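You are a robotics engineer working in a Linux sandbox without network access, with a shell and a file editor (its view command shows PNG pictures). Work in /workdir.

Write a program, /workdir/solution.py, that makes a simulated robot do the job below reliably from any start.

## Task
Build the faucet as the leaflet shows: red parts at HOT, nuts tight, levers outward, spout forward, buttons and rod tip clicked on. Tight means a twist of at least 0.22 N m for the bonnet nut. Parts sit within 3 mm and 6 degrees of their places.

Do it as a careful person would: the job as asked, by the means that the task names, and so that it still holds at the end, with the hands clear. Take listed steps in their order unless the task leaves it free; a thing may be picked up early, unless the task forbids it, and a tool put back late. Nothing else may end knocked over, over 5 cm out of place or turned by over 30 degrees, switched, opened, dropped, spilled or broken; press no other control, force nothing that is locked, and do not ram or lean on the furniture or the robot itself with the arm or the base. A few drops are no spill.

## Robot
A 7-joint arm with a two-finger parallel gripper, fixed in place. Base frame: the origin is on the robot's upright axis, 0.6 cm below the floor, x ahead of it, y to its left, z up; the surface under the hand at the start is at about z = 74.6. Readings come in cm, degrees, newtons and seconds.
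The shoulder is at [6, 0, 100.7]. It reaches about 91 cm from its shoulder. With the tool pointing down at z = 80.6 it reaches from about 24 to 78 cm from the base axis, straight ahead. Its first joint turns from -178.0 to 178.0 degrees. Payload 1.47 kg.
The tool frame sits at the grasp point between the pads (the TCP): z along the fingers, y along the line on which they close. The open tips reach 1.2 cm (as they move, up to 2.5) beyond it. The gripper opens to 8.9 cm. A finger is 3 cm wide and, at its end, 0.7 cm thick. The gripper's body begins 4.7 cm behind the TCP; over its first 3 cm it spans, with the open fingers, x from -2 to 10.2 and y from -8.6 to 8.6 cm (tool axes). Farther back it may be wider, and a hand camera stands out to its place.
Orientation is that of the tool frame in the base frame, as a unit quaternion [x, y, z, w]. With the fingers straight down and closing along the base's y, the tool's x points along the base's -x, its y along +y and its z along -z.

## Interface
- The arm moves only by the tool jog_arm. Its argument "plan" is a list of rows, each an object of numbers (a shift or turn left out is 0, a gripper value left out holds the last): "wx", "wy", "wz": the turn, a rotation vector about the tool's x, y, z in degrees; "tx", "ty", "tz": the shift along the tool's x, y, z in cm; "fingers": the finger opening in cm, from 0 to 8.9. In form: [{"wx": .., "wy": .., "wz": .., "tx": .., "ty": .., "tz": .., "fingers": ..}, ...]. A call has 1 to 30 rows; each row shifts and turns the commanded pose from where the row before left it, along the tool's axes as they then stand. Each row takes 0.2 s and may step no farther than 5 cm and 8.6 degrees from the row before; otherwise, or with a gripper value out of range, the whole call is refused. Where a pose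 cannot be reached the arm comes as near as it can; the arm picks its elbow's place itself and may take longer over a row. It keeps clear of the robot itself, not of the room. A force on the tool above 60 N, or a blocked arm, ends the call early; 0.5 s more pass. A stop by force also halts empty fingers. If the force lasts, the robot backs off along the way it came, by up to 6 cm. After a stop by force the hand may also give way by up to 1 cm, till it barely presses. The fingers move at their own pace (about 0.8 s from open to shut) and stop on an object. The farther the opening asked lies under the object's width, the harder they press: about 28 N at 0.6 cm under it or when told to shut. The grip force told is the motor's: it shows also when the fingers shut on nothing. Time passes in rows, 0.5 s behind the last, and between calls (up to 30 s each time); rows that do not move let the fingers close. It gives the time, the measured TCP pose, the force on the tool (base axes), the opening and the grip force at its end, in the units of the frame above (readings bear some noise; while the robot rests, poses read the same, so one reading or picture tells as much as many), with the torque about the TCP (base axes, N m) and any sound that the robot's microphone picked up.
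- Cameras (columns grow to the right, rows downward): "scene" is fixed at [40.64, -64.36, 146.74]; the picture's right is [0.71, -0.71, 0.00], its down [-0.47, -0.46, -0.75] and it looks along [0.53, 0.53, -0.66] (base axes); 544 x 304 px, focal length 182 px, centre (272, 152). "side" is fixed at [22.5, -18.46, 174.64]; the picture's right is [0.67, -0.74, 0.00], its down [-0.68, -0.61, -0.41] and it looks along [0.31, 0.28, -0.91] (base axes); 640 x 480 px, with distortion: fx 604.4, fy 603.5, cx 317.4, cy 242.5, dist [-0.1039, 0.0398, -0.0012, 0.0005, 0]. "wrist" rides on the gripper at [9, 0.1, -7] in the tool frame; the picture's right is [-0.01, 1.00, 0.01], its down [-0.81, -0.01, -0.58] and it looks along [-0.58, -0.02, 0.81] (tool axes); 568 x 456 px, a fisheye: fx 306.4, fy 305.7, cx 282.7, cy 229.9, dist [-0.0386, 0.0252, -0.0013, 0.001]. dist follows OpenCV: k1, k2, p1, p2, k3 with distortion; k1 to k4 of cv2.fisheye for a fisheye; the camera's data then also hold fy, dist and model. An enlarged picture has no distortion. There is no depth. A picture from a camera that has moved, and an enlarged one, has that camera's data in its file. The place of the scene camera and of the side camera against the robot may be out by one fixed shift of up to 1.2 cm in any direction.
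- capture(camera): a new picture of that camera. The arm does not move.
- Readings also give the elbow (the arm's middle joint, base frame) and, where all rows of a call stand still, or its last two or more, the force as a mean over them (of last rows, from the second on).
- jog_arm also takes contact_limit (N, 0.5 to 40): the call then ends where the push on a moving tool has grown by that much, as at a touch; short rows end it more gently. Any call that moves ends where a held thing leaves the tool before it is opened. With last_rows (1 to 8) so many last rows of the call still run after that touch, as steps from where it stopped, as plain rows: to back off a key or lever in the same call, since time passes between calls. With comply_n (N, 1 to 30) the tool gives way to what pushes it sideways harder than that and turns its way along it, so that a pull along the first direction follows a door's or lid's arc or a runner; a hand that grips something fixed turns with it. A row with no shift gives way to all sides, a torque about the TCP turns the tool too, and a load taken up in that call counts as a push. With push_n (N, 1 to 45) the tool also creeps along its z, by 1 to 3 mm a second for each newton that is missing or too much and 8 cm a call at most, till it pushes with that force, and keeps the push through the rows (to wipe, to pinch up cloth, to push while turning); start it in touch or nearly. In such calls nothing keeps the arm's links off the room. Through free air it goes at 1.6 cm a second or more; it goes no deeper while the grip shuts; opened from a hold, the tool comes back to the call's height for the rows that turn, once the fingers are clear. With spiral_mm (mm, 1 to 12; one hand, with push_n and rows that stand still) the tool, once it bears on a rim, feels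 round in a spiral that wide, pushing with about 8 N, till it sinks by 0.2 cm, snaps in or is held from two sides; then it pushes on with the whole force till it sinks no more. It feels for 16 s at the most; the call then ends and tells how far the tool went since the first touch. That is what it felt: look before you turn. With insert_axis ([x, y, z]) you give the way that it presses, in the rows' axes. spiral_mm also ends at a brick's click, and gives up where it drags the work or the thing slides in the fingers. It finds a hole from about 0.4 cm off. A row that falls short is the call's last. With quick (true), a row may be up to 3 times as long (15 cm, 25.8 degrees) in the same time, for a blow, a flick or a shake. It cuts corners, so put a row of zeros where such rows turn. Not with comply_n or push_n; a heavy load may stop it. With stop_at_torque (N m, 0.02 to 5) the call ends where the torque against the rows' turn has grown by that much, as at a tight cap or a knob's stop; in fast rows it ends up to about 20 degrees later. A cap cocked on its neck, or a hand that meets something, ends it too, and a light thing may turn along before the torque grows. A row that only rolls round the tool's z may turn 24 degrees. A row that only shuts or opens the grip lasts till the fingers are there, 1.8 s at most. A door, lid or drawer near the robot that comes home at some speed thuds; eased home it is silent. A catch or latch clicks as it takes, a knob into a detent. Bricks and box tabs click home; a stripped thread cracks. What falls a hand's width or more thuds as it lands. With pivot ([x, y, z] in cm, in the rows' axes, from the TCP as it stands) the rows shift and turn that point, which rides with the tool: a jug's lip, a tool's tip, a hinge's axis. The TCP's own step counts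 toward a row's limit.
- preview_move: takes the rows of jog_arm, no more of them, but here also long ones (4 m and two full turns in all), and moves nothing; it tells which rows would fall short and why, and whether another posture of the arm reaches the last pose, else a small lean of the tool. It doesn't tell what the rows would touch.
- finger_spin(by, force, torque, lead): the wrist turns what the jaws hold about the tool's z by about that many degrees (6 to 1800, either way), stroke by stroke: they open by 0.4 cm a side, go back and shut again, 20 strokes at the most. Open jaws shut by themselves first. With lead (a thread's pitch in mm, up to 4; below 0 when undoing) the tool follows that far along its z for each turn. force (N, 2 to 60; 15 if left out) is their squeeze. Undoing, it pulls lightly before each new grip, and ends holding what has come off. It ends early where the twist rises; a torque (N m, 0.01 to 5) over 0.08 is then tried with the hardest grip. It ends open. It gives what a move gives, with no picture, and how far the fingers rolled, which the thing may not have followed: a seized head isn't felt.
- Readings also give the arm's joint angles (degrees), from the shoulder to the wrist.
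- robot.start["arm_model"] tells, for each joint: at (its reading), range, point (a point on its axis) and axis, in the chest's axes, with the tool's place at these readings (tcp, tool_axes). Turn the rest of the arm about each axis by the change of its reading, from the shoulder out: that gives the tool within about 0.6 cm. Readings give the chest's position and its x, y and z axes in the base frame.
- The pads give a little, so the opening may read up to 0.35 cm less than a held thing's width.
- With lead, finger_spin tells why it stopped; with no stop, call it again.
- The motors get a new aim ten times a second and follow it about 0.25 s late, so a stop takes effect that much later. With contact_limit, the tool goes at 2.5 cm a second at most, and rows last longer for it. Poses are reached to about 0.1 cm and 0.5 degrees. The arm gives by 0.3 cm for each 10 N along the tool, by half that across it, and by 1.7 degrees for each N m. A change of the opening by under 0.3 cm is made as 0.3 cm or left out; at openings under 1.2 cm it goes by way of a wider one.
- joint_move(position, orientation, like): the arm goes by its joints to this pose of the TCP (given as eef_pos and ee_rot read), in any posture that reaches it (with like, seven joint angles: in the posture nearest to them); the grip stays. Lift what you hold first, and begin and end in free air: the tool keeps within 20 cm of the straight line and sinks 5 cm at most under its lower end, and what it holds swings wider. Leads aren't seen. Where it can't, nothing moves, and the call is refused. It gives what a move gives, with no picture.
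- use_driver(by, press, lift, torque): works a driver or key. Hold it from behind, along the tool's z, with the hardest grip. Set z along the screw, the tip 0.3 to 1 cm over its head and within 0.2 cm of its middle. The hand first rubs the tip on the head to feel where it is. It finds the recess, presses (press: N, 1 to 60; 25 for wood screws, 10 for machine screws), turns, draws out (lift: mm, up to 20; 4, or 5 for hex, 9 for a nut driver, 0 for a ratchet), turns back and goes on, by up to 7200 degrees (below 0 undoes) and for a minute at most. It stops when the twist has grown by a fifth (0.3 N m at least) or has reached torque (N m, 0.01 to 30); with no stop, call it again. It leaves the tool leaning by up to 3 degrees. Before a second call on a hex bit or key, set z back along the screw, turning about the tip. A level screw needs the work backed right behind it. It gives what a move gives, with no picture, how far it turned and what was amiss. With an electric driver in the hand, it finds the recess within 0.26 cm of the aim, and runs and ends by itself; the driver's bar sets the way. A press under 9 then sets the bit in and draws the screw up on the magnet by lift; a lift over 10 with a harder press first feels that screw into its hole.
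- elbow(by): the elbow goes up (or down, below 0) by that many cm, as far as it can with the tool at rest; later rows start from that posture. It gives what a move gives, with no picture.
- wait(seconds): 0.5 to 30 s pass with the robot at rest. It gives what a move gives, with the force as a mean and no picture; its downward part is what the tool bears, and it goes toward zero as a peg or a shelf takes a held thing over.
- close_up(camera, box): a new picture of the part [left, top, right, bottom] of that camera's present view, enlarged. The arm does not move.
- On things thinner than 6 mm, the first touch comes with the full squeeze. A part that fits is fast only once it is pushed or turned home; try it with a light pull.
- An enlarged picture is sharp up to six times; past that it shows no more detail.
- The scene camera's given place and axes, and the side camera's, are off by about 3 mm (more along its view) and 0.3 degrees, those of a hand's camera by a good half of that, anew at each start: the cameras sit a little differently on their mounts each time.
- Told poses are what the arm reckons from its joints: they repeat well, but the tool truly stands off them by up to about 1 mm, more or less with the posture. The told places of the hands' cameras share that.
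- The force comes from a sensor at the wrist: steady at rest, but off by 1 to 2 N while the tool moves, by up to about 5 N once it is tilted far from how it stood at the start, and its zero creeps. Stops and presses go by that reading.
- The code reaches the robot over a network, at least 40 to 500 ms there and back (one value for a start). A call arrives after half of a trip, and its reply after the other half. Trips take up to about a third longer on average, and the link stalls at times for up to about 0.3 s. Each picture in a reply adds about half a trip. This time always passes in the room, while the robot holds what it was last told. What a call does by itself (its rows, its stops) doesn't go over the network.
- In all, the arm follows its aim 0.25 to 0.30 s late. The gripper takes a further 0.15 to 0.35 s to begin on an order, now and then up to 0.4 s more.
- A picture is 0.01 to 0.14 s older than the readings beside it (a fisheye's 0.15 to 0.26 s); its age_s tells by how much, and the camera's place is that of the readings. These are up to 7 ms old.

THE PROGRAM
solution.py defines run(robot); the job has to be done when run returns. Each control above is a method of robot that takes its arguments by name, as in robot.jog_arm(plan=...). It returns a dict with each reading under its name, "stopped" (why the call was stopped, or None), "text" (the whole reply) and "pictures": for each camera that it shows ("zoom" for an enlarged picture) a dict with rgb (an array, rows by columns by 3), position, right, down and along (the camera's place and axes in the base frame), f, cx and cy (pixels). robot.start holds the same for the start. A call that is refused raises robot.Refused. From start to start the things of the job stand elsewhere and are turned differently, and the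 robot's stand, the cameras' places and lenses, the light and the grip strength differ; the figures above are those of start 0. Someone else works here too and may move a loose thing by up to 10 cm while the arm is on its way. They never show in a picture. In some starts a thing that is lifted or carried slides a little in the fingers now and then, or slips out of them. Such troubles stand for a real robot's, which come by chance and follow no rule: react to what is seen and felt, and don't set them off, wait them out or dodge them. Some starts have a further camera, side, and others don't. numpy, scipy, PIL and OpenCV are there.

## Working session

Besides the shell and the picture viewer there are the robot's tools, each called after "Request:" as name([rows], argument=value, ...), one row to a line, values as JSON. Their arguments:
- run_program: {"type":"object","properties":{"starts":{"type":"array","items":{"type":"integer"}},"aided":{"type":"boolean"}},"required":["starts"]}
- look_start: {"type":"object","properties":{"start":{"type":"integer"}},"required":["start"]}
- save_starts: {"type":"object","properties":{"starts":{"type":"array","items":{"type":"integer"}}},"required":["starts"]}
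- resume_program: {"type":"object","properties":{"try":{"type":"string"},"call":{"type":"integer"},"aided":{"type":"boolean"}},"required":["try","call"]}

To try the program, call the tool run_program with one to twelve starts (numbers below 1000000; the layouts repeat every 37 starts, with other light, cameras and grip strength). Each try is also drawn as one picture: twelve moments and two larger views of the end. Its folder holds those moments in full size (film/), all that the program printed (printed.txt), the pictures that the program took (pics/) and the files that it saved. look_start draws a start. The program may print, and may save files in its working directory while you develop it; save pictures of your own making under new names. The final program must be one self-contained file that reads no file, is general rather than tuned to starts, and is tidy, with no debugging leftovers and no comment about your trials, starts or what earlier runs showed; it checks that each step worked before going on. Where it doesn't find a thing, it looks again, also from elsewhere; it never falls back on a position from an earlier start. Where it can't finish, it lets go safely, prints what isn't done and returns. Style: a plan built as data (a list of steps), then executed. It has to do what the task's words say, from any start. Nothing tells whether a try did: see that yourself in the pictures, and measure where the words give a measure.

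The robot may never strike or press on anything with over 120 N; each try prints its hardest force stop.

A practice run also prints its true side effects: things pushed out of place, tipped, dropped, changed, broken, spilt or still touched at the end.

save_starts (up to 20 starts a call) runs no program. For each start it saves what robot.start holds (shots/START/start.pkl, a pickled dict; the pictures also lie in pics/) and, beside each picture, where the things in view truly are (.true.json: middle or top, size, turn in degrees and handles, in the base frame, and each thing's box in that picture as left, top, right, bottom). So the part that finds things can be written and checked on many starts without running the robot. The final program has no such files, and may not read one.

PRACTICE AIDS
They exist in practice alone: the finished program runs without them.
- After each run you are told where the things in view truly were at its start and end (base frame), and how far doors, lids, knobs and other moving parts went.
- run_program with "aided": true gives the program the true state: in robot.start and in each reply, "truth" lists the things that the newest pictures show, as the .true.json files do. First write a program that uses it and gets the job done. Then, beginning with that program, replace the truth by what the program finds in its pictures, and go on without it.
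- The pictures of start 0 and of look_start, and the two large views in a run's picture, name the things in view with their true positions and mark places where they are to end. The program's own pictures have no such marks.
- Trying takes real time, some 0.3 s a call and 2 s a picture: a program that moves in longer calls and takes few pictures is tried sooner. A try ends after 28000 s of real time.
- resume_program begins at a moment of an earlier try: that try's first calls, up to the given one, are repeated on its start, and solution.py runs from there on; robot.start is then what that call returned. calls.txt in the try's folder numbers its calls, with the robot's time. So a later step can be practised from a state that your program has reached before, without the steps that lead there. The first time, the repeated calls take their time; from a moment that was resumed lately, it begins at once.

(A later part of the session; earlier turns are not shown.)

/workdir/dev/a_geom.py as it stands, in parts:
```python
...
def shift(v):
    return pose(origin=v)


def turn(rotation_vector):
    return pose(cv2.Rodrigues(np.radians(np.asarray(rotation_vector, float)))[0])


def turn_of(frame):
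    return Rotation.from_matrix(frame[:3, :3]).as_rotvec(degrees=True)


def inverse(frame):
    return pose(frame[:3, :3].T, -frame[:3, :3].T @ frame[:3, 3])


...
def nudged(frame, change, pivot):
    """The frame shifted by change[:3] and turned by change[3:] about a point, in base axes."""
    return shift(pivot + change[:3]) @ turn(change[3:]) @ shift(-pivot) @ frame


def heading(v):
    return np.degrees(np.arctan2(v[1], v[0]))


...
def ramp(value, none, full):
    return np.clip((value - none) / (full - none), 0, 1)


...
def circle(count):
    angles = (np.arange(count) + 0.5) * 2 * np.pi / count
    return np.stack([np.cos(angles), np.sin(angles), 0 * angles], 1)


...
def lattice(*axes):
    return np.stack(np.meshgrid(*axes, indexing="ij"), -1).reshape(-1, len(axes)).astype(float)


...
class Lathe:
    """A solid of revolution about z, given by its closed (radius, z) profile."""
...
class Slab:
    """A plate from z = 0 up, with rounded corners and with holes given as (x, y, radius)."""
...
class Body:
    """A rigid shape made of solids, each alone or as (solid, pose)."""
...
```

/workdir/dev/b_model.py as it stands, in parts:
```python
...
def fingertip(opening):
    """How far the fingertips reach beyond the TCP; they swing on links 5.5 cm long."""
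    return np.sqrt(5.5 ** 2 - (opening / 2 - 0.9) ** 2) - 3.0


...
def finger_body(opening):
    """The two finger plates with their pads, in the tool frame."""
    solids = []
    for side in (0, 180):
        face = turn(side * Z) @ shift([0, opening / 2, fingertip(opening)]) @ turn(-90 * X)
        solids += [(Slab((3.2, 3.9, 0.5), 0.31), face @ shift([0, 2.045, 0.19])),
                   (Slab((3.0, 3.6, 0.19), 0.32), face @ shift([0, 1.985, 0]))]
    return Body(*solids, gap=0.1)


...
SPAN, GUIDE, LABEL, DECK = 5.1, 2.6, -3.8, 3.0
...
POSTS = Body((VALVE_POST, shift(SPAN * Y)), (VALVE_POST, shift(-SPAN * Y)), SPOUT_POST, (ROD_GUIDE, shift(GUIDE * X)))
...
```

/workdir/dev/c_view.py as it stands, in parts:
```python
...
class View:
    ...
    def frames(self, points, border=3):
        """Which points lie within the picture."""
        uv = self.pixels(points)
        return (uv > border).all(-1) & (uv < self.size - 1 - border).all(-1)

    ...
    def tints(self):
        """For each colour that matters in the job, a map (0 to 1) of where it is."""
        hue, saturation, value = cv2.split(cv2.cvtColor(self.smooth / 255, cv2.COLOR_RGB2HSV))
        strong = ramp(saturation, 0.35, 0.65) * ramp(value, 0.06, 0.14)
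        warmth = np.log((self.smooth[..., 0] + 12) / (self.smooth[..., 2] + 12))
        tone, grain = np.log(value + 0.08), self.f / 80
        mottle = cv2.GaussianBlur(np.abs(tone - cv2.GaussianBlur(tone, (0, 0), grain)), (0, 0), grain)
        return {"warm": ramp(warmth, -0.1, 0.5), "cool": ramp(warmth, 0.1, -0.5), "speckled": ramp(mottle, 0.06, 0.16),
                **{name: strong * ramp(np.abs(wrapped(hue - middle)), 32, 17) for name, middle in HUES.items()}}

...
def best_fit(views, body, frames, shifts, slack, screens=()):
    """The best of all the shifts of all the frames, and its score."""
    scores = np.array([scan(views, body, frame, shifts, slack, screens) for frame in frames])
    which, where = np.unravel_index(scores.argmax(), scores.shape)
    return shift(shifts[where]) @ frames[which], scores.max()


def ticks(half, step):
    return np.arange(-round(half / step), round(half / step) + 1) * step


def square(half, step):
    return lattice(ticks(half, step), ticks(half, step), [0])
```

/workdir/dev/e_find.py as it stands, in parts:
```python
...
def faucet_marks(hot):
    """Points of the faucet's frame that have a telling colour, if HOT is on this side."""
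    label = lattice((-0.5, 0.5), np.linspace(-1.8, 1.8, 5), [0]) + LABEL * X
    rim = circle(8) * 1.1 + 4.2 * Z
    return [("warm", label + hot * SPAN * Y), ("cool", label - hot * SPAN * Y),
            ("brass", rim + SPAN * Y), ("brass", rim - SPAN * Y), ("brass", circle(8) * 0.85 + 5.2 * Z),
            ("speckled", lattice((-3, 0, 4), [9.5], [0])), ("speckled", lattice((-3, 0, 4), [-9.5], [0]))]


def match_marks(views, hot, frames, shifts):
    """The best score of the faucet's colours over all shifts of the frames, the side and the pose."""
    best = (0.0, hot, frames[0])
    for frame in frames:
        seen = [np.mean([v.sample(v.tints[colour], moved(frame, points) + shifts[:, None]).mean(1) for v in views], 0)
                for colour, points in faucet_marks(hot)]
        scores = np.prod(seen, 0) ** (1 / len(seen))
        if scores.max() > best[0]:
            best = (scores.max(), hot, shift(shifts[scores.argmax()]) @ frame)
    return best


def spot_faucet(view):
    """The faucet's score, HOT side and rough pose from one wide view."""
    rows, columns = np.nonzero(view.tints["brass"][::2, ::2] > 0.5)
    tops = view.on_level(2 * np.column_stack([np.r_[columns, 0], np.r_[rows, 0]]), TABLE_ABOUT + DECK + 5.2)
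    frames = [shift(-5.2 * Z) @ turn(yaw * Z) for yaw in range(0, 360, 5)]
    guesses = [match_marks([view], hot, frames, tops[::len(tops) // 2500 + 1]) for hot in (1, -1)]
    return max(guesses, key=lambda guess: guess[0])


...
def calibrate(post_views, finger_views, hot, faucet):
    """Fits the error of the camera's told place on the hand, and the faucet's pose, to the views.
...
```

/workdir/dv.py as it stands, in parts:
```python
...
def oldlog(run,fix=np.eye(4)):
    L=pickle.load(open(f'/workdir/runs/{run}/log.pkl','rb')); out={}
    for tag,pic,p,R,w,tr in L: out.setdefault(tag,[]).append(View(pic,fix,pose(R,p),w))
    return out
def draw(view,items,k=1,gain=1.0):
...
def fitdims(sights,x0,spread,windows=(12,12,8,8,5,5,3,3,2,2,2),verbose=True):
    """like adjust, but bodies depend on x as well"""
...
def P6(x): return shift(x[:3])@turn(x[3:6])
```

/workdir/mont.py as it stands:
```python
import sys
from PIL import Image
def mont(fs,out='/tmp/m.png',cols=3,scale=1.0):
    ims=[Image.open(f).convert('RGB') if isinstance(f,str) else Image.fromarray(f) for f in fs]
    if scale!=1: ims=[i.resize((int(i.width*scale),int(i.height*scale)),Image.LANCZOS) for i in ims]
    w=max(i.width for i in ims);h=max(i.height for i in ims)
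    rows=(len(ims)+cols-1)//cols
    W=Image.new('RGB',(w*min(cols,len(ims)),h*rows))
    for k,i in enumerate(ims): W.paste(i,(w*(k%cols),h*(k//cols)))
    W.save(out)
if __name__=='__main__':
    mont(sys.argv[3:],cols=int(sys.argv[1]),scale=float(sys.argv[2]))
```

View /tmp/m.png

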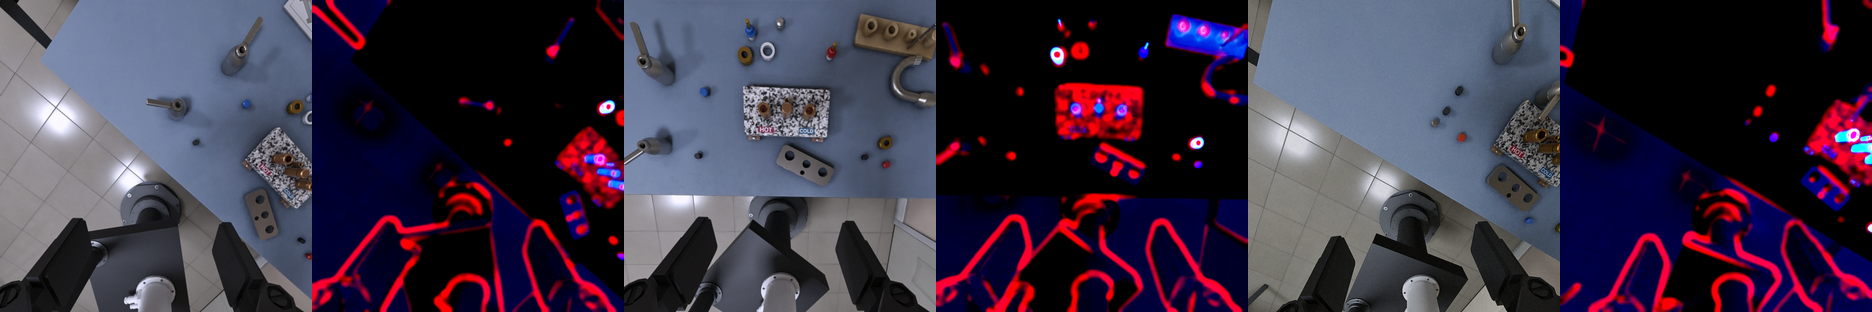

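```bash
cd /workdir && python3 - <<'E'
s=open('dev/e_find.py').read()
a=s.index('''    return [("warm", label'''); b=s.index("def match_marks")
s=s[:a]+'''    around = np.vstack([lattice((-8, 9), ticks(9, 3), [-DECK]), lattice(ticks(4, 2), (-13.5, 13.5), [-DECK])])
    return [("warm", label + hot * SPAN * Y), ("cool", label - hot * SPAN * Y),
            ("warm", rim + SPAN * Y), ("warm", rim - SPAN * Y), ("warm", circle(8) * 0.85 + 5.2 * Z),
            ("speckled", lattice((-4, 0, 5), [9.5], [0])), ("speckled", lattice((-4, 0, 5), [-9.5], [0])),
            ("speckled", lattice([4.8], ticks(6, 3), [0])), ("plain", around)]


'''+s[b:]
s=s.replace('''np.nonzero(view.tints["brass"][::2, ::2] > 0.5)''','''np.nonzero((view.tints["warm"] * cv2.blur(view.tints["speckled"], (span, span)))[::2, ::2] > 0.25)''')
s=s.replace('''    rows, columns = np.nonzero(''','''    span = int(view.f / 5)
    rows, columns = np.nonzero(''')
open('dev/e_find.py','w').write(s)
s=open('dev/c_view.py').read()
s=s.replace('''"cool": ramp(warmth, 0.1, -0.5), "speckled": ramp(mottle, 0.06, 0.16),''','''"cool": ramp(warmth, 0.1, -0.5),
                "speckled": ramp(mottle, 0.06, 0.16), "plain": ramp(mottle, 0.16, 0.06),''')
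open('dev/c_view.py','w').write(s)
E
cat >> dv.py <<'E'
SURV={2:'018_start2',**{k:f'019_start{k}' for k in (0,3,4,5,7,8,9,10,11)}}
DECKS={0:77.62,2:76.02,3:76.68,4:76.95,5:77.65,6:76.43,7:77.12,8:77.02,9:76.88,10:76.65,11:76.12}
def info(run): return pickle.load(open(f'/workdir/runs/{run}/info.pkl','rb'))
E
cat > /tmp/t.py <<'E'
from dv import *
for k,r in {**SURV,6:'019_start6',22:'017_start2'}.items():
    L=oldlog(r); print(k,[(round(float(s),2),h,F[:2,3].round(0).tolist(),round(heading(F[:3,0]))) for s,h,F in map(spot_faucet,L['search']+L.get('posts',[])[1:2])])
E
./py /tmp/t.py
cat > /tmp/t2.py <<'E'
from dv import *
def fb(w,g):
    solids=[]
    for side in (0,180):
        face=turn(side*Z)@shift([0,w/2,fingertip(w)])@turn(-90*X)
        solids+=[(Slab((g[0],g[1],g[2]),g[3]),face@shift([0,g[1]/2+g[4],g[5]])),(Slab((g[6],g[7],g[5]-g[10]),g[8]),face@shift([0,g[7]/2+g[9],g[10]]))]
    return Body(*solids,gap=0.1)
g0=np.array([3.2,3.9,.5,.31,.095,.19,3.0,3.6,.32,.185,0.])+1e-3
for k,r in SURV.items():
    I=info(r); L=oldlog(r,I['fix']); F=I['F']; dz=DECKS[k]-F[2,3]
    def S(x):
        e=P6(x[:6]); fr=nudged(F,x[6:12],F[:3,3])
        return [(v,b,v.frame@inverse(v.frame@e)@at,()) for v,b,at in [(v,POSTS,fr) for v in L['posts']]+[(v,fb(v.opening,x[12:]),v.tool) for v in L['fingers']]]
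    x0=np.r_[np.zeros(8),dz,0,0,0,g0]
    x=fitdims(S,x0,[.2]*3+[.3]*3+[.2,.2,0,0,0,1]+[.1]*11,windows=(6,6,4,4,3,2,2),verbose=False)
    E=I['fix']@P6(x[:6]); print(k,E[:3,3],turn_of(E),x[12:].round(2))
E
./py /tmp/t2.py
```

```text
2 [(0.78, 1, [31.0, 48.0], 50), (0.78, 1, [30.0, 49.0], 50)]
0 [(0.73, 1, [48.0, 11.0], 5), (0.81, 1, [47.0, 11.0], 0)]
3 [(0.78, 1, [45.0, -1.0], 0), (0.88, 1, [45.0, -0.0], 0)]
4 [(0.87, 1, [34.0, 38.0], 50), (0.84, 1, [33.0, 38.0], 50)]
5 [(0.65, 1, [36.0, 42.0], 50), (0.88, 1, [36.0, 42.0], 50)]
7 [(0.85, 1, [41.0, 42.0], 45), (0.84, 1, [41.0, 42.0], 45)]
8 [(0.91, 1, [46.0, 39.0], 40), (0.89, 1, [46.0, 39.0], 40)]
9 [(0.7, 1, [42.0, 45.0], 40), (0.83, 1, [42.0, 45.0], 40)]
10 [(0.5, -1, [57.0, -7.0], 120), (0.86, 1, [59.0, -7.0], -5), (0.86, 1, [60.0, -7.0], -5)]
11 [(0.74, 1, [45.0, 33.0], 40), (0.87, 1, [45.0, 34.0], 40)]
6 [(0.54, 1, [45.0, 35.0], -150), (0.76, 1, [48.0, 34.0], 40), (0.0, 1, [0.0, 0.0], 0), (0.56, 1, [48.0, 31.0], 35), (0.0, 1, [0.0, 0.0], 0)]
22 [(0.78, 1, [31.0, 48.0], 50), (0.58, -1, [36.0, 40.0], -130), (0.69, 1, [29.0, 49.0], 50), (0.55, -1, [46.0, 28.0], -145), (0.27, 1, [10.0, 8.0], -50)]
2 [-0.384 -0.208 -0.228] [-0.071  0.026 -0.148] [3.18 3.94 0.5  0.24 0.01 0.21 2.91 3.73 0.29 0.03 0.01]
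0 [ 0.076 -0.089 -0.036] [ 0.365 -0.299  0.114] [3.02 3.98 0.5  0.23 0.06 0.22 2.97 3.71 0.33 0.17 0.  ]
3 [-0.125 -0.152 -0.387] [ 0.104 -0.056  0.022] [3.04 4.01 0.5  0.28 0.13 0.22 2.98 3.71 0.35 0.24 0.01]
4 [-0.158 -0.094  0.363] [-0.025 -0.017 -0.052] [3.15 4.03 0.5  0.31 0.01 0.22 2.95 3.75 0.3  0.1  0.02]
5 [ 0.021  0.062 -0.169] [-0.143 -0.14   0.148] [3.06 3.97 0.5  0.23 0.01 0.24 2.99 3.74 0.33 0.09 0.03]
7 [-0.188 -0.11  -0.263] [-0.248 -0.1    0.128] [3.07 4.   0.5  0.24 0.04 0.23 2.98 3.73 0.33 0.13 0.01]
8 [-0.138 -0.017  0.03 ] [ 0.112 -0.11   0.099] [3.05 4.05 0.5  0.26 0.02 0.22 2.98 3.72 0.33 0.14 0.  ]
9 [-0.048 -0.152  0.112] [0.24  0.009 0.071] [3.04 3.97 0.5  0.22 0.11 0.21 2.97 3.71 0.34 0.2  0.  ]
10 [-0.078 -0.165 -0.036] [ 0.083 -0.166  0.007] [3.15 4.05 0.51 0.25 0.02 0.23 2.94 3.76 0.31 0.08 0.02]
11 [-0.199 -0.112 -0.094] [ 0.058 -0.203 -0.172] [3.06 3.97 0.5  0.23 0.05 0.22 2.99 3.71 0.35 0.14 0.01]
```

```bash
cd /workdir && python3 - <<'E'
s=open('dev/b_model.py').read()
s=s.replace('''(Slab((3.2, 3.9, 0.5), 0.31), face @ shift([0, 2.045, 0.19]))''','''(Slab((3.06, 4.0, 0.5), 0.24), face @ shift([0, 2.04, 0.22]))''')
s=s.replace('''(Slab((3.0, 3.6, 0.19), 0.32), face @ shift([0, 1.985, 0]))''','''(Slab((2.98, 3.72, 0.22), 0.33), face @ shift([0, 2.0, 0]))''')
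open('dev/b_model.py','w').write(s)
E
cat > /tmp/t.py <<'E'
from dv import *
for k,r in SURV.items():
    L=oldlog(r); s,hot,F=spot_faucet(L['posts'][1]); E,F,sh=calibrate(L['posts'],L['fingers'],hot,F)
    print(k,round(sh,2),round(F[2,3]-DECKS[k],2),E[:3,3],turn_of(E)); pickle.dump(dict(F=F,fix=E,hot=hot),open(f'runs/{r}/info.pkl','wb'))
mont([v.rgb.astype('uint8') for v in oldlog(SURV[7])['survey']],cols=5,scale=.62)
E
./py /tmp/t.py
```

```text
2 0.48 0.07 [-0.383 -0.113 -0.28 ] [ 0.084  0.043 -0.182]
0 0.49 -0.03 [ 0.076 -0.114 -0.014] [ 0.343 -0.298  0.114]
3 0.48 -0.11 [-0.114 -0.23  -0.304] [ 0.065 -0.092  0.057]
4 0.57 -0.01 [-0.154 -0.007  0.39 ] [ 0.224 -0.028 -0.053]
5 0.5 -0.02 [ 0.01   0.141 -0.142] [ 0.092 -0.105  0.122]
7 0.5 -0.03 [-0.191 -0.058 -0.229] [-0.073 -0.096  0.134]
8 0.55 -0.0 [-0.136 -0.021  0.029] [ 0.103 -0.117  0.106]
9 0.47 -0.05 [-0.045 -0.213  0.149] [0.148 0.001 0.089]
10 0.53 -0.01 [-0.065 -0.055 -0.002] [ 0.386 -0.209  0.025]
11 0.49 0.01 [-0.193 -0.119 -0.097] [ 0.035 -0.222 -0.142]
```

View /tmp/m.png

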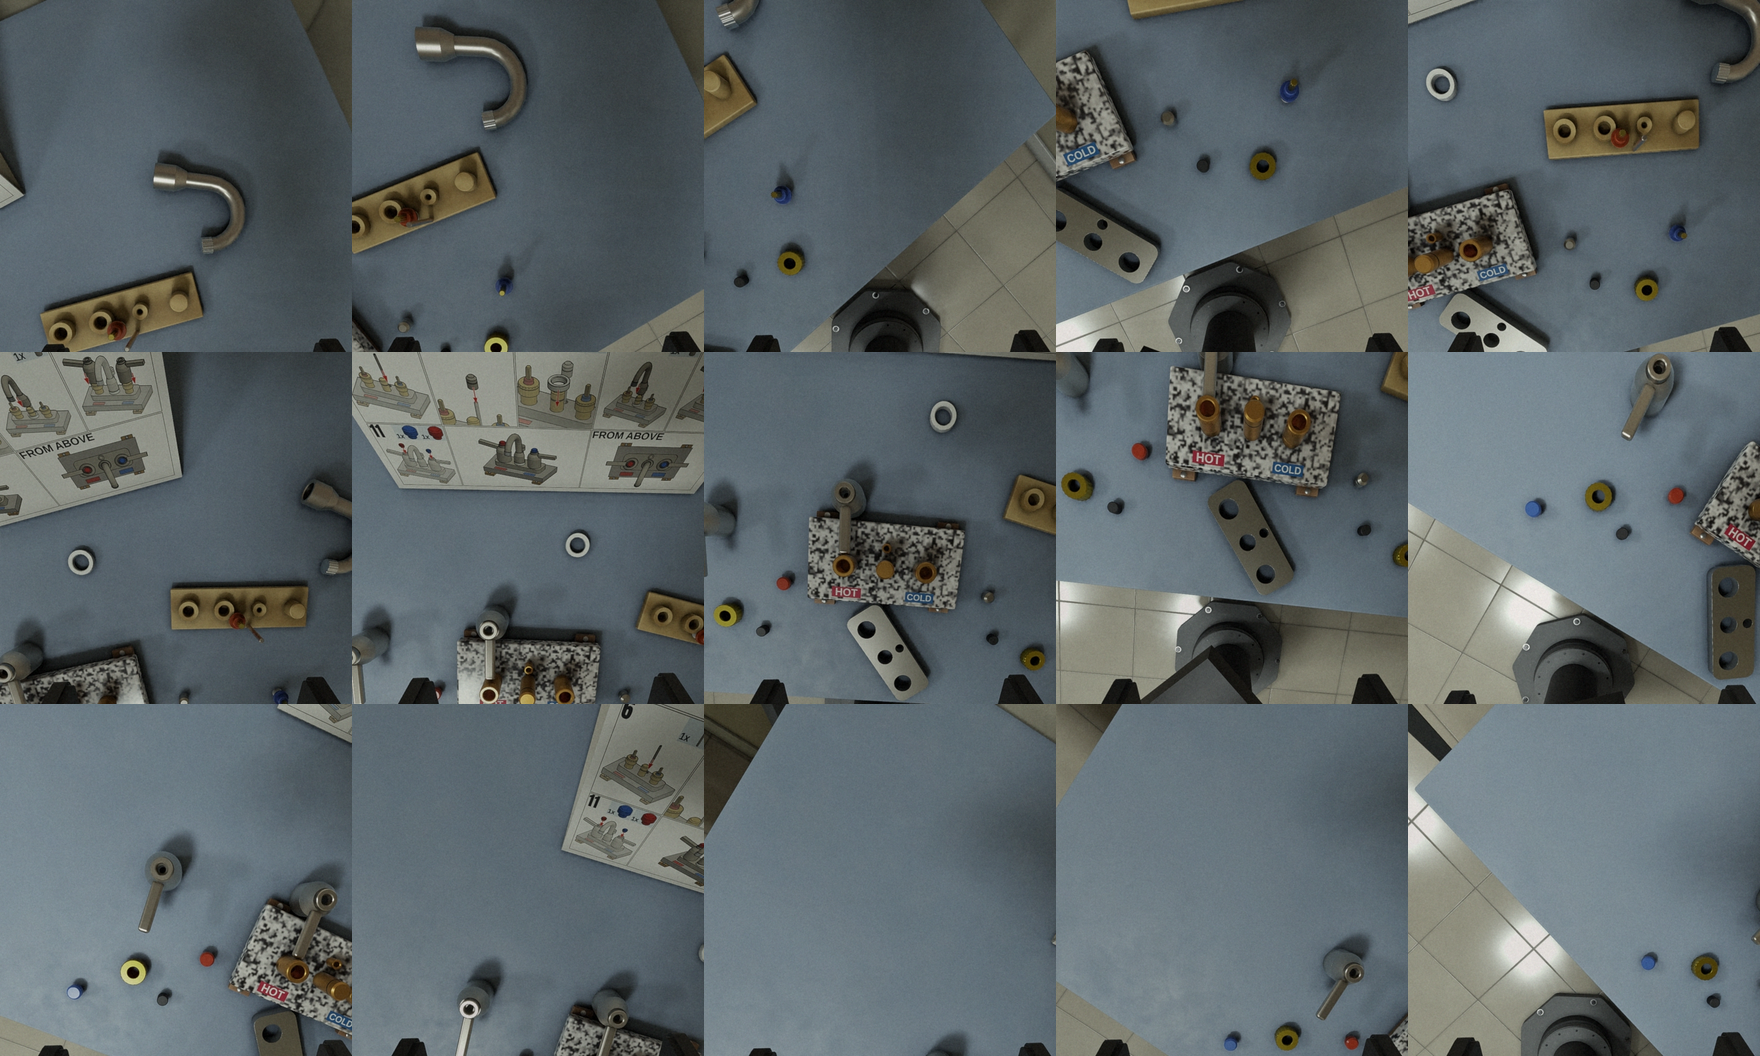

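```bash
cd /workdir && cat > /tmp/t.py <<'E'
from dv import *
r=SURV[7]; I=info(r); V=oldlog(r,I['fix'])['survey']; F=I['F']; TZ=F[2,3]-3
def leaf(g): return Body((Slab((g[0],g[1],.2)),turn(-g[2]*Y)@shift([g[0]/2,0,-.2])),gap=.5)
B=leaf([28,34,60]); vs=[V[i] for i in (0,5,6,11)]
T,s=best_fit(vs,B,[F@shift([28,0,-3])@turn(y*Z) for y in ticks(16,2)],square(14,.5),.6); print(s,(inverse(F)@T)[:3,3])
x=fitdims(lambda x:[(v,leaf(x[6:]),T@P6(x),()) for v in vs],[0]*6+[28,34,60],[1,1,.01,0,0,2,0,2,6],windows=(30,30,20,20,12,8,5,3,3)); print(x)
ims=[draw(v,[(leaf(x[6:]),T@P6(x))]) for v in vs[1:]]
def cup(r,b,h,z=1.2): return Lathe([(0,z),(r,z),(r,h),(b+.1,h),(b,h-.1),(b,z+.1),(0,z+.1)],[5])
def block(g): return Body(Slab((g[0],g[1],1.2)),(cup(g[2],g[3],g[4]),shift(-7.5*X)),(cup(g[2],g[3],g[4]),shift(-2.5*X)),(cup(g[5],g[6],g[7]),shift(2.5*X)),(Lathe([(0,1.2),(g[8],1.2),(g[8],g[9]-.1),(g[8]-.1,g[9]),(0,g[9])]),shift(7.5*X)),gap=.25)
r=SURV[2]; I=info(r); V=oldlog(r,I['fix'])['survey']; F=I['F']; TZ=F[2,3]-3
g=[20,6,1.35,.8,2.7,.95,.35,2.7,1.1,3.8]; c=np.array([51.6,37.1,TZ]); vs=[v for v in V if v.frames(c,60)]
T,s=best_fit(vs,block(g),[shift(c)@turn(y*Z) for y in (-19,161)],square(.6,.1),.15); print(s,len(vs))
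x=fitdims(lambda x:[(v,block(x[6:]),T@P6(x),()) for v in vs],[0]*6+g,[1,1,.01,0,0,2]+[.2]*10,windows=(4,4,3,3,2,2)); print(x)
ims+=[draw(v,[(block(x[6:]),T@P6(x))]) for v in vs[:2]]
def stone(g): return Body((Slab((g[0],g[1],g[2])),shift([g[3],0,-g[2]])),*[(Slab((g[4],g[5],3-g[2])),shift([g[3],y*g[6],-3])) for y in (-1,1)],gap=.3)
vs=oldlog(r,I['fix'])['posts']+[v for v in V if v.frames(F[:3,3],10)]
x=fitdims(lambda x:[(v,stone(x),F,()) for v in vs],[11,21,2,.4,13.4,3,7.7],[.3]*7,windows=(8,8,6,4,3,2,2)); print(x)
ims.append(draw(vs[0],[(stone(x),F)]))
mont(ims)
E
./py /tmp/t.py
```

```text
0.5360497237569061 [27.986 -4.243 -3.   ]
hits [0.65 0.94 0.73 0.37] rms [0.95 0.3  0.43 0.62]
[-0.228  0.189  0.001  0.     0.    -0.955 28.    34.437 65.102]
0.6782195421095666 4
hits [0.6  0.67 0.83 0.63] rms [0.85 0.69 0.46 0.49]
[-0.032 -0.006 -0.033  0.     0.     0.021 19.998  5.965  1.394  0.682  2.624  0.952  0.238  2.653  1.121  3.699]
hits [0.37 0.4  0.18 0.61 0.54 0.57 0.47 0.52] rms [1.09 0.95 1.32 0.55 0.57 0.58 0.79 0.61]
[10.931 20.894  2.059  0.448 13.025  1.899  7.965]
```

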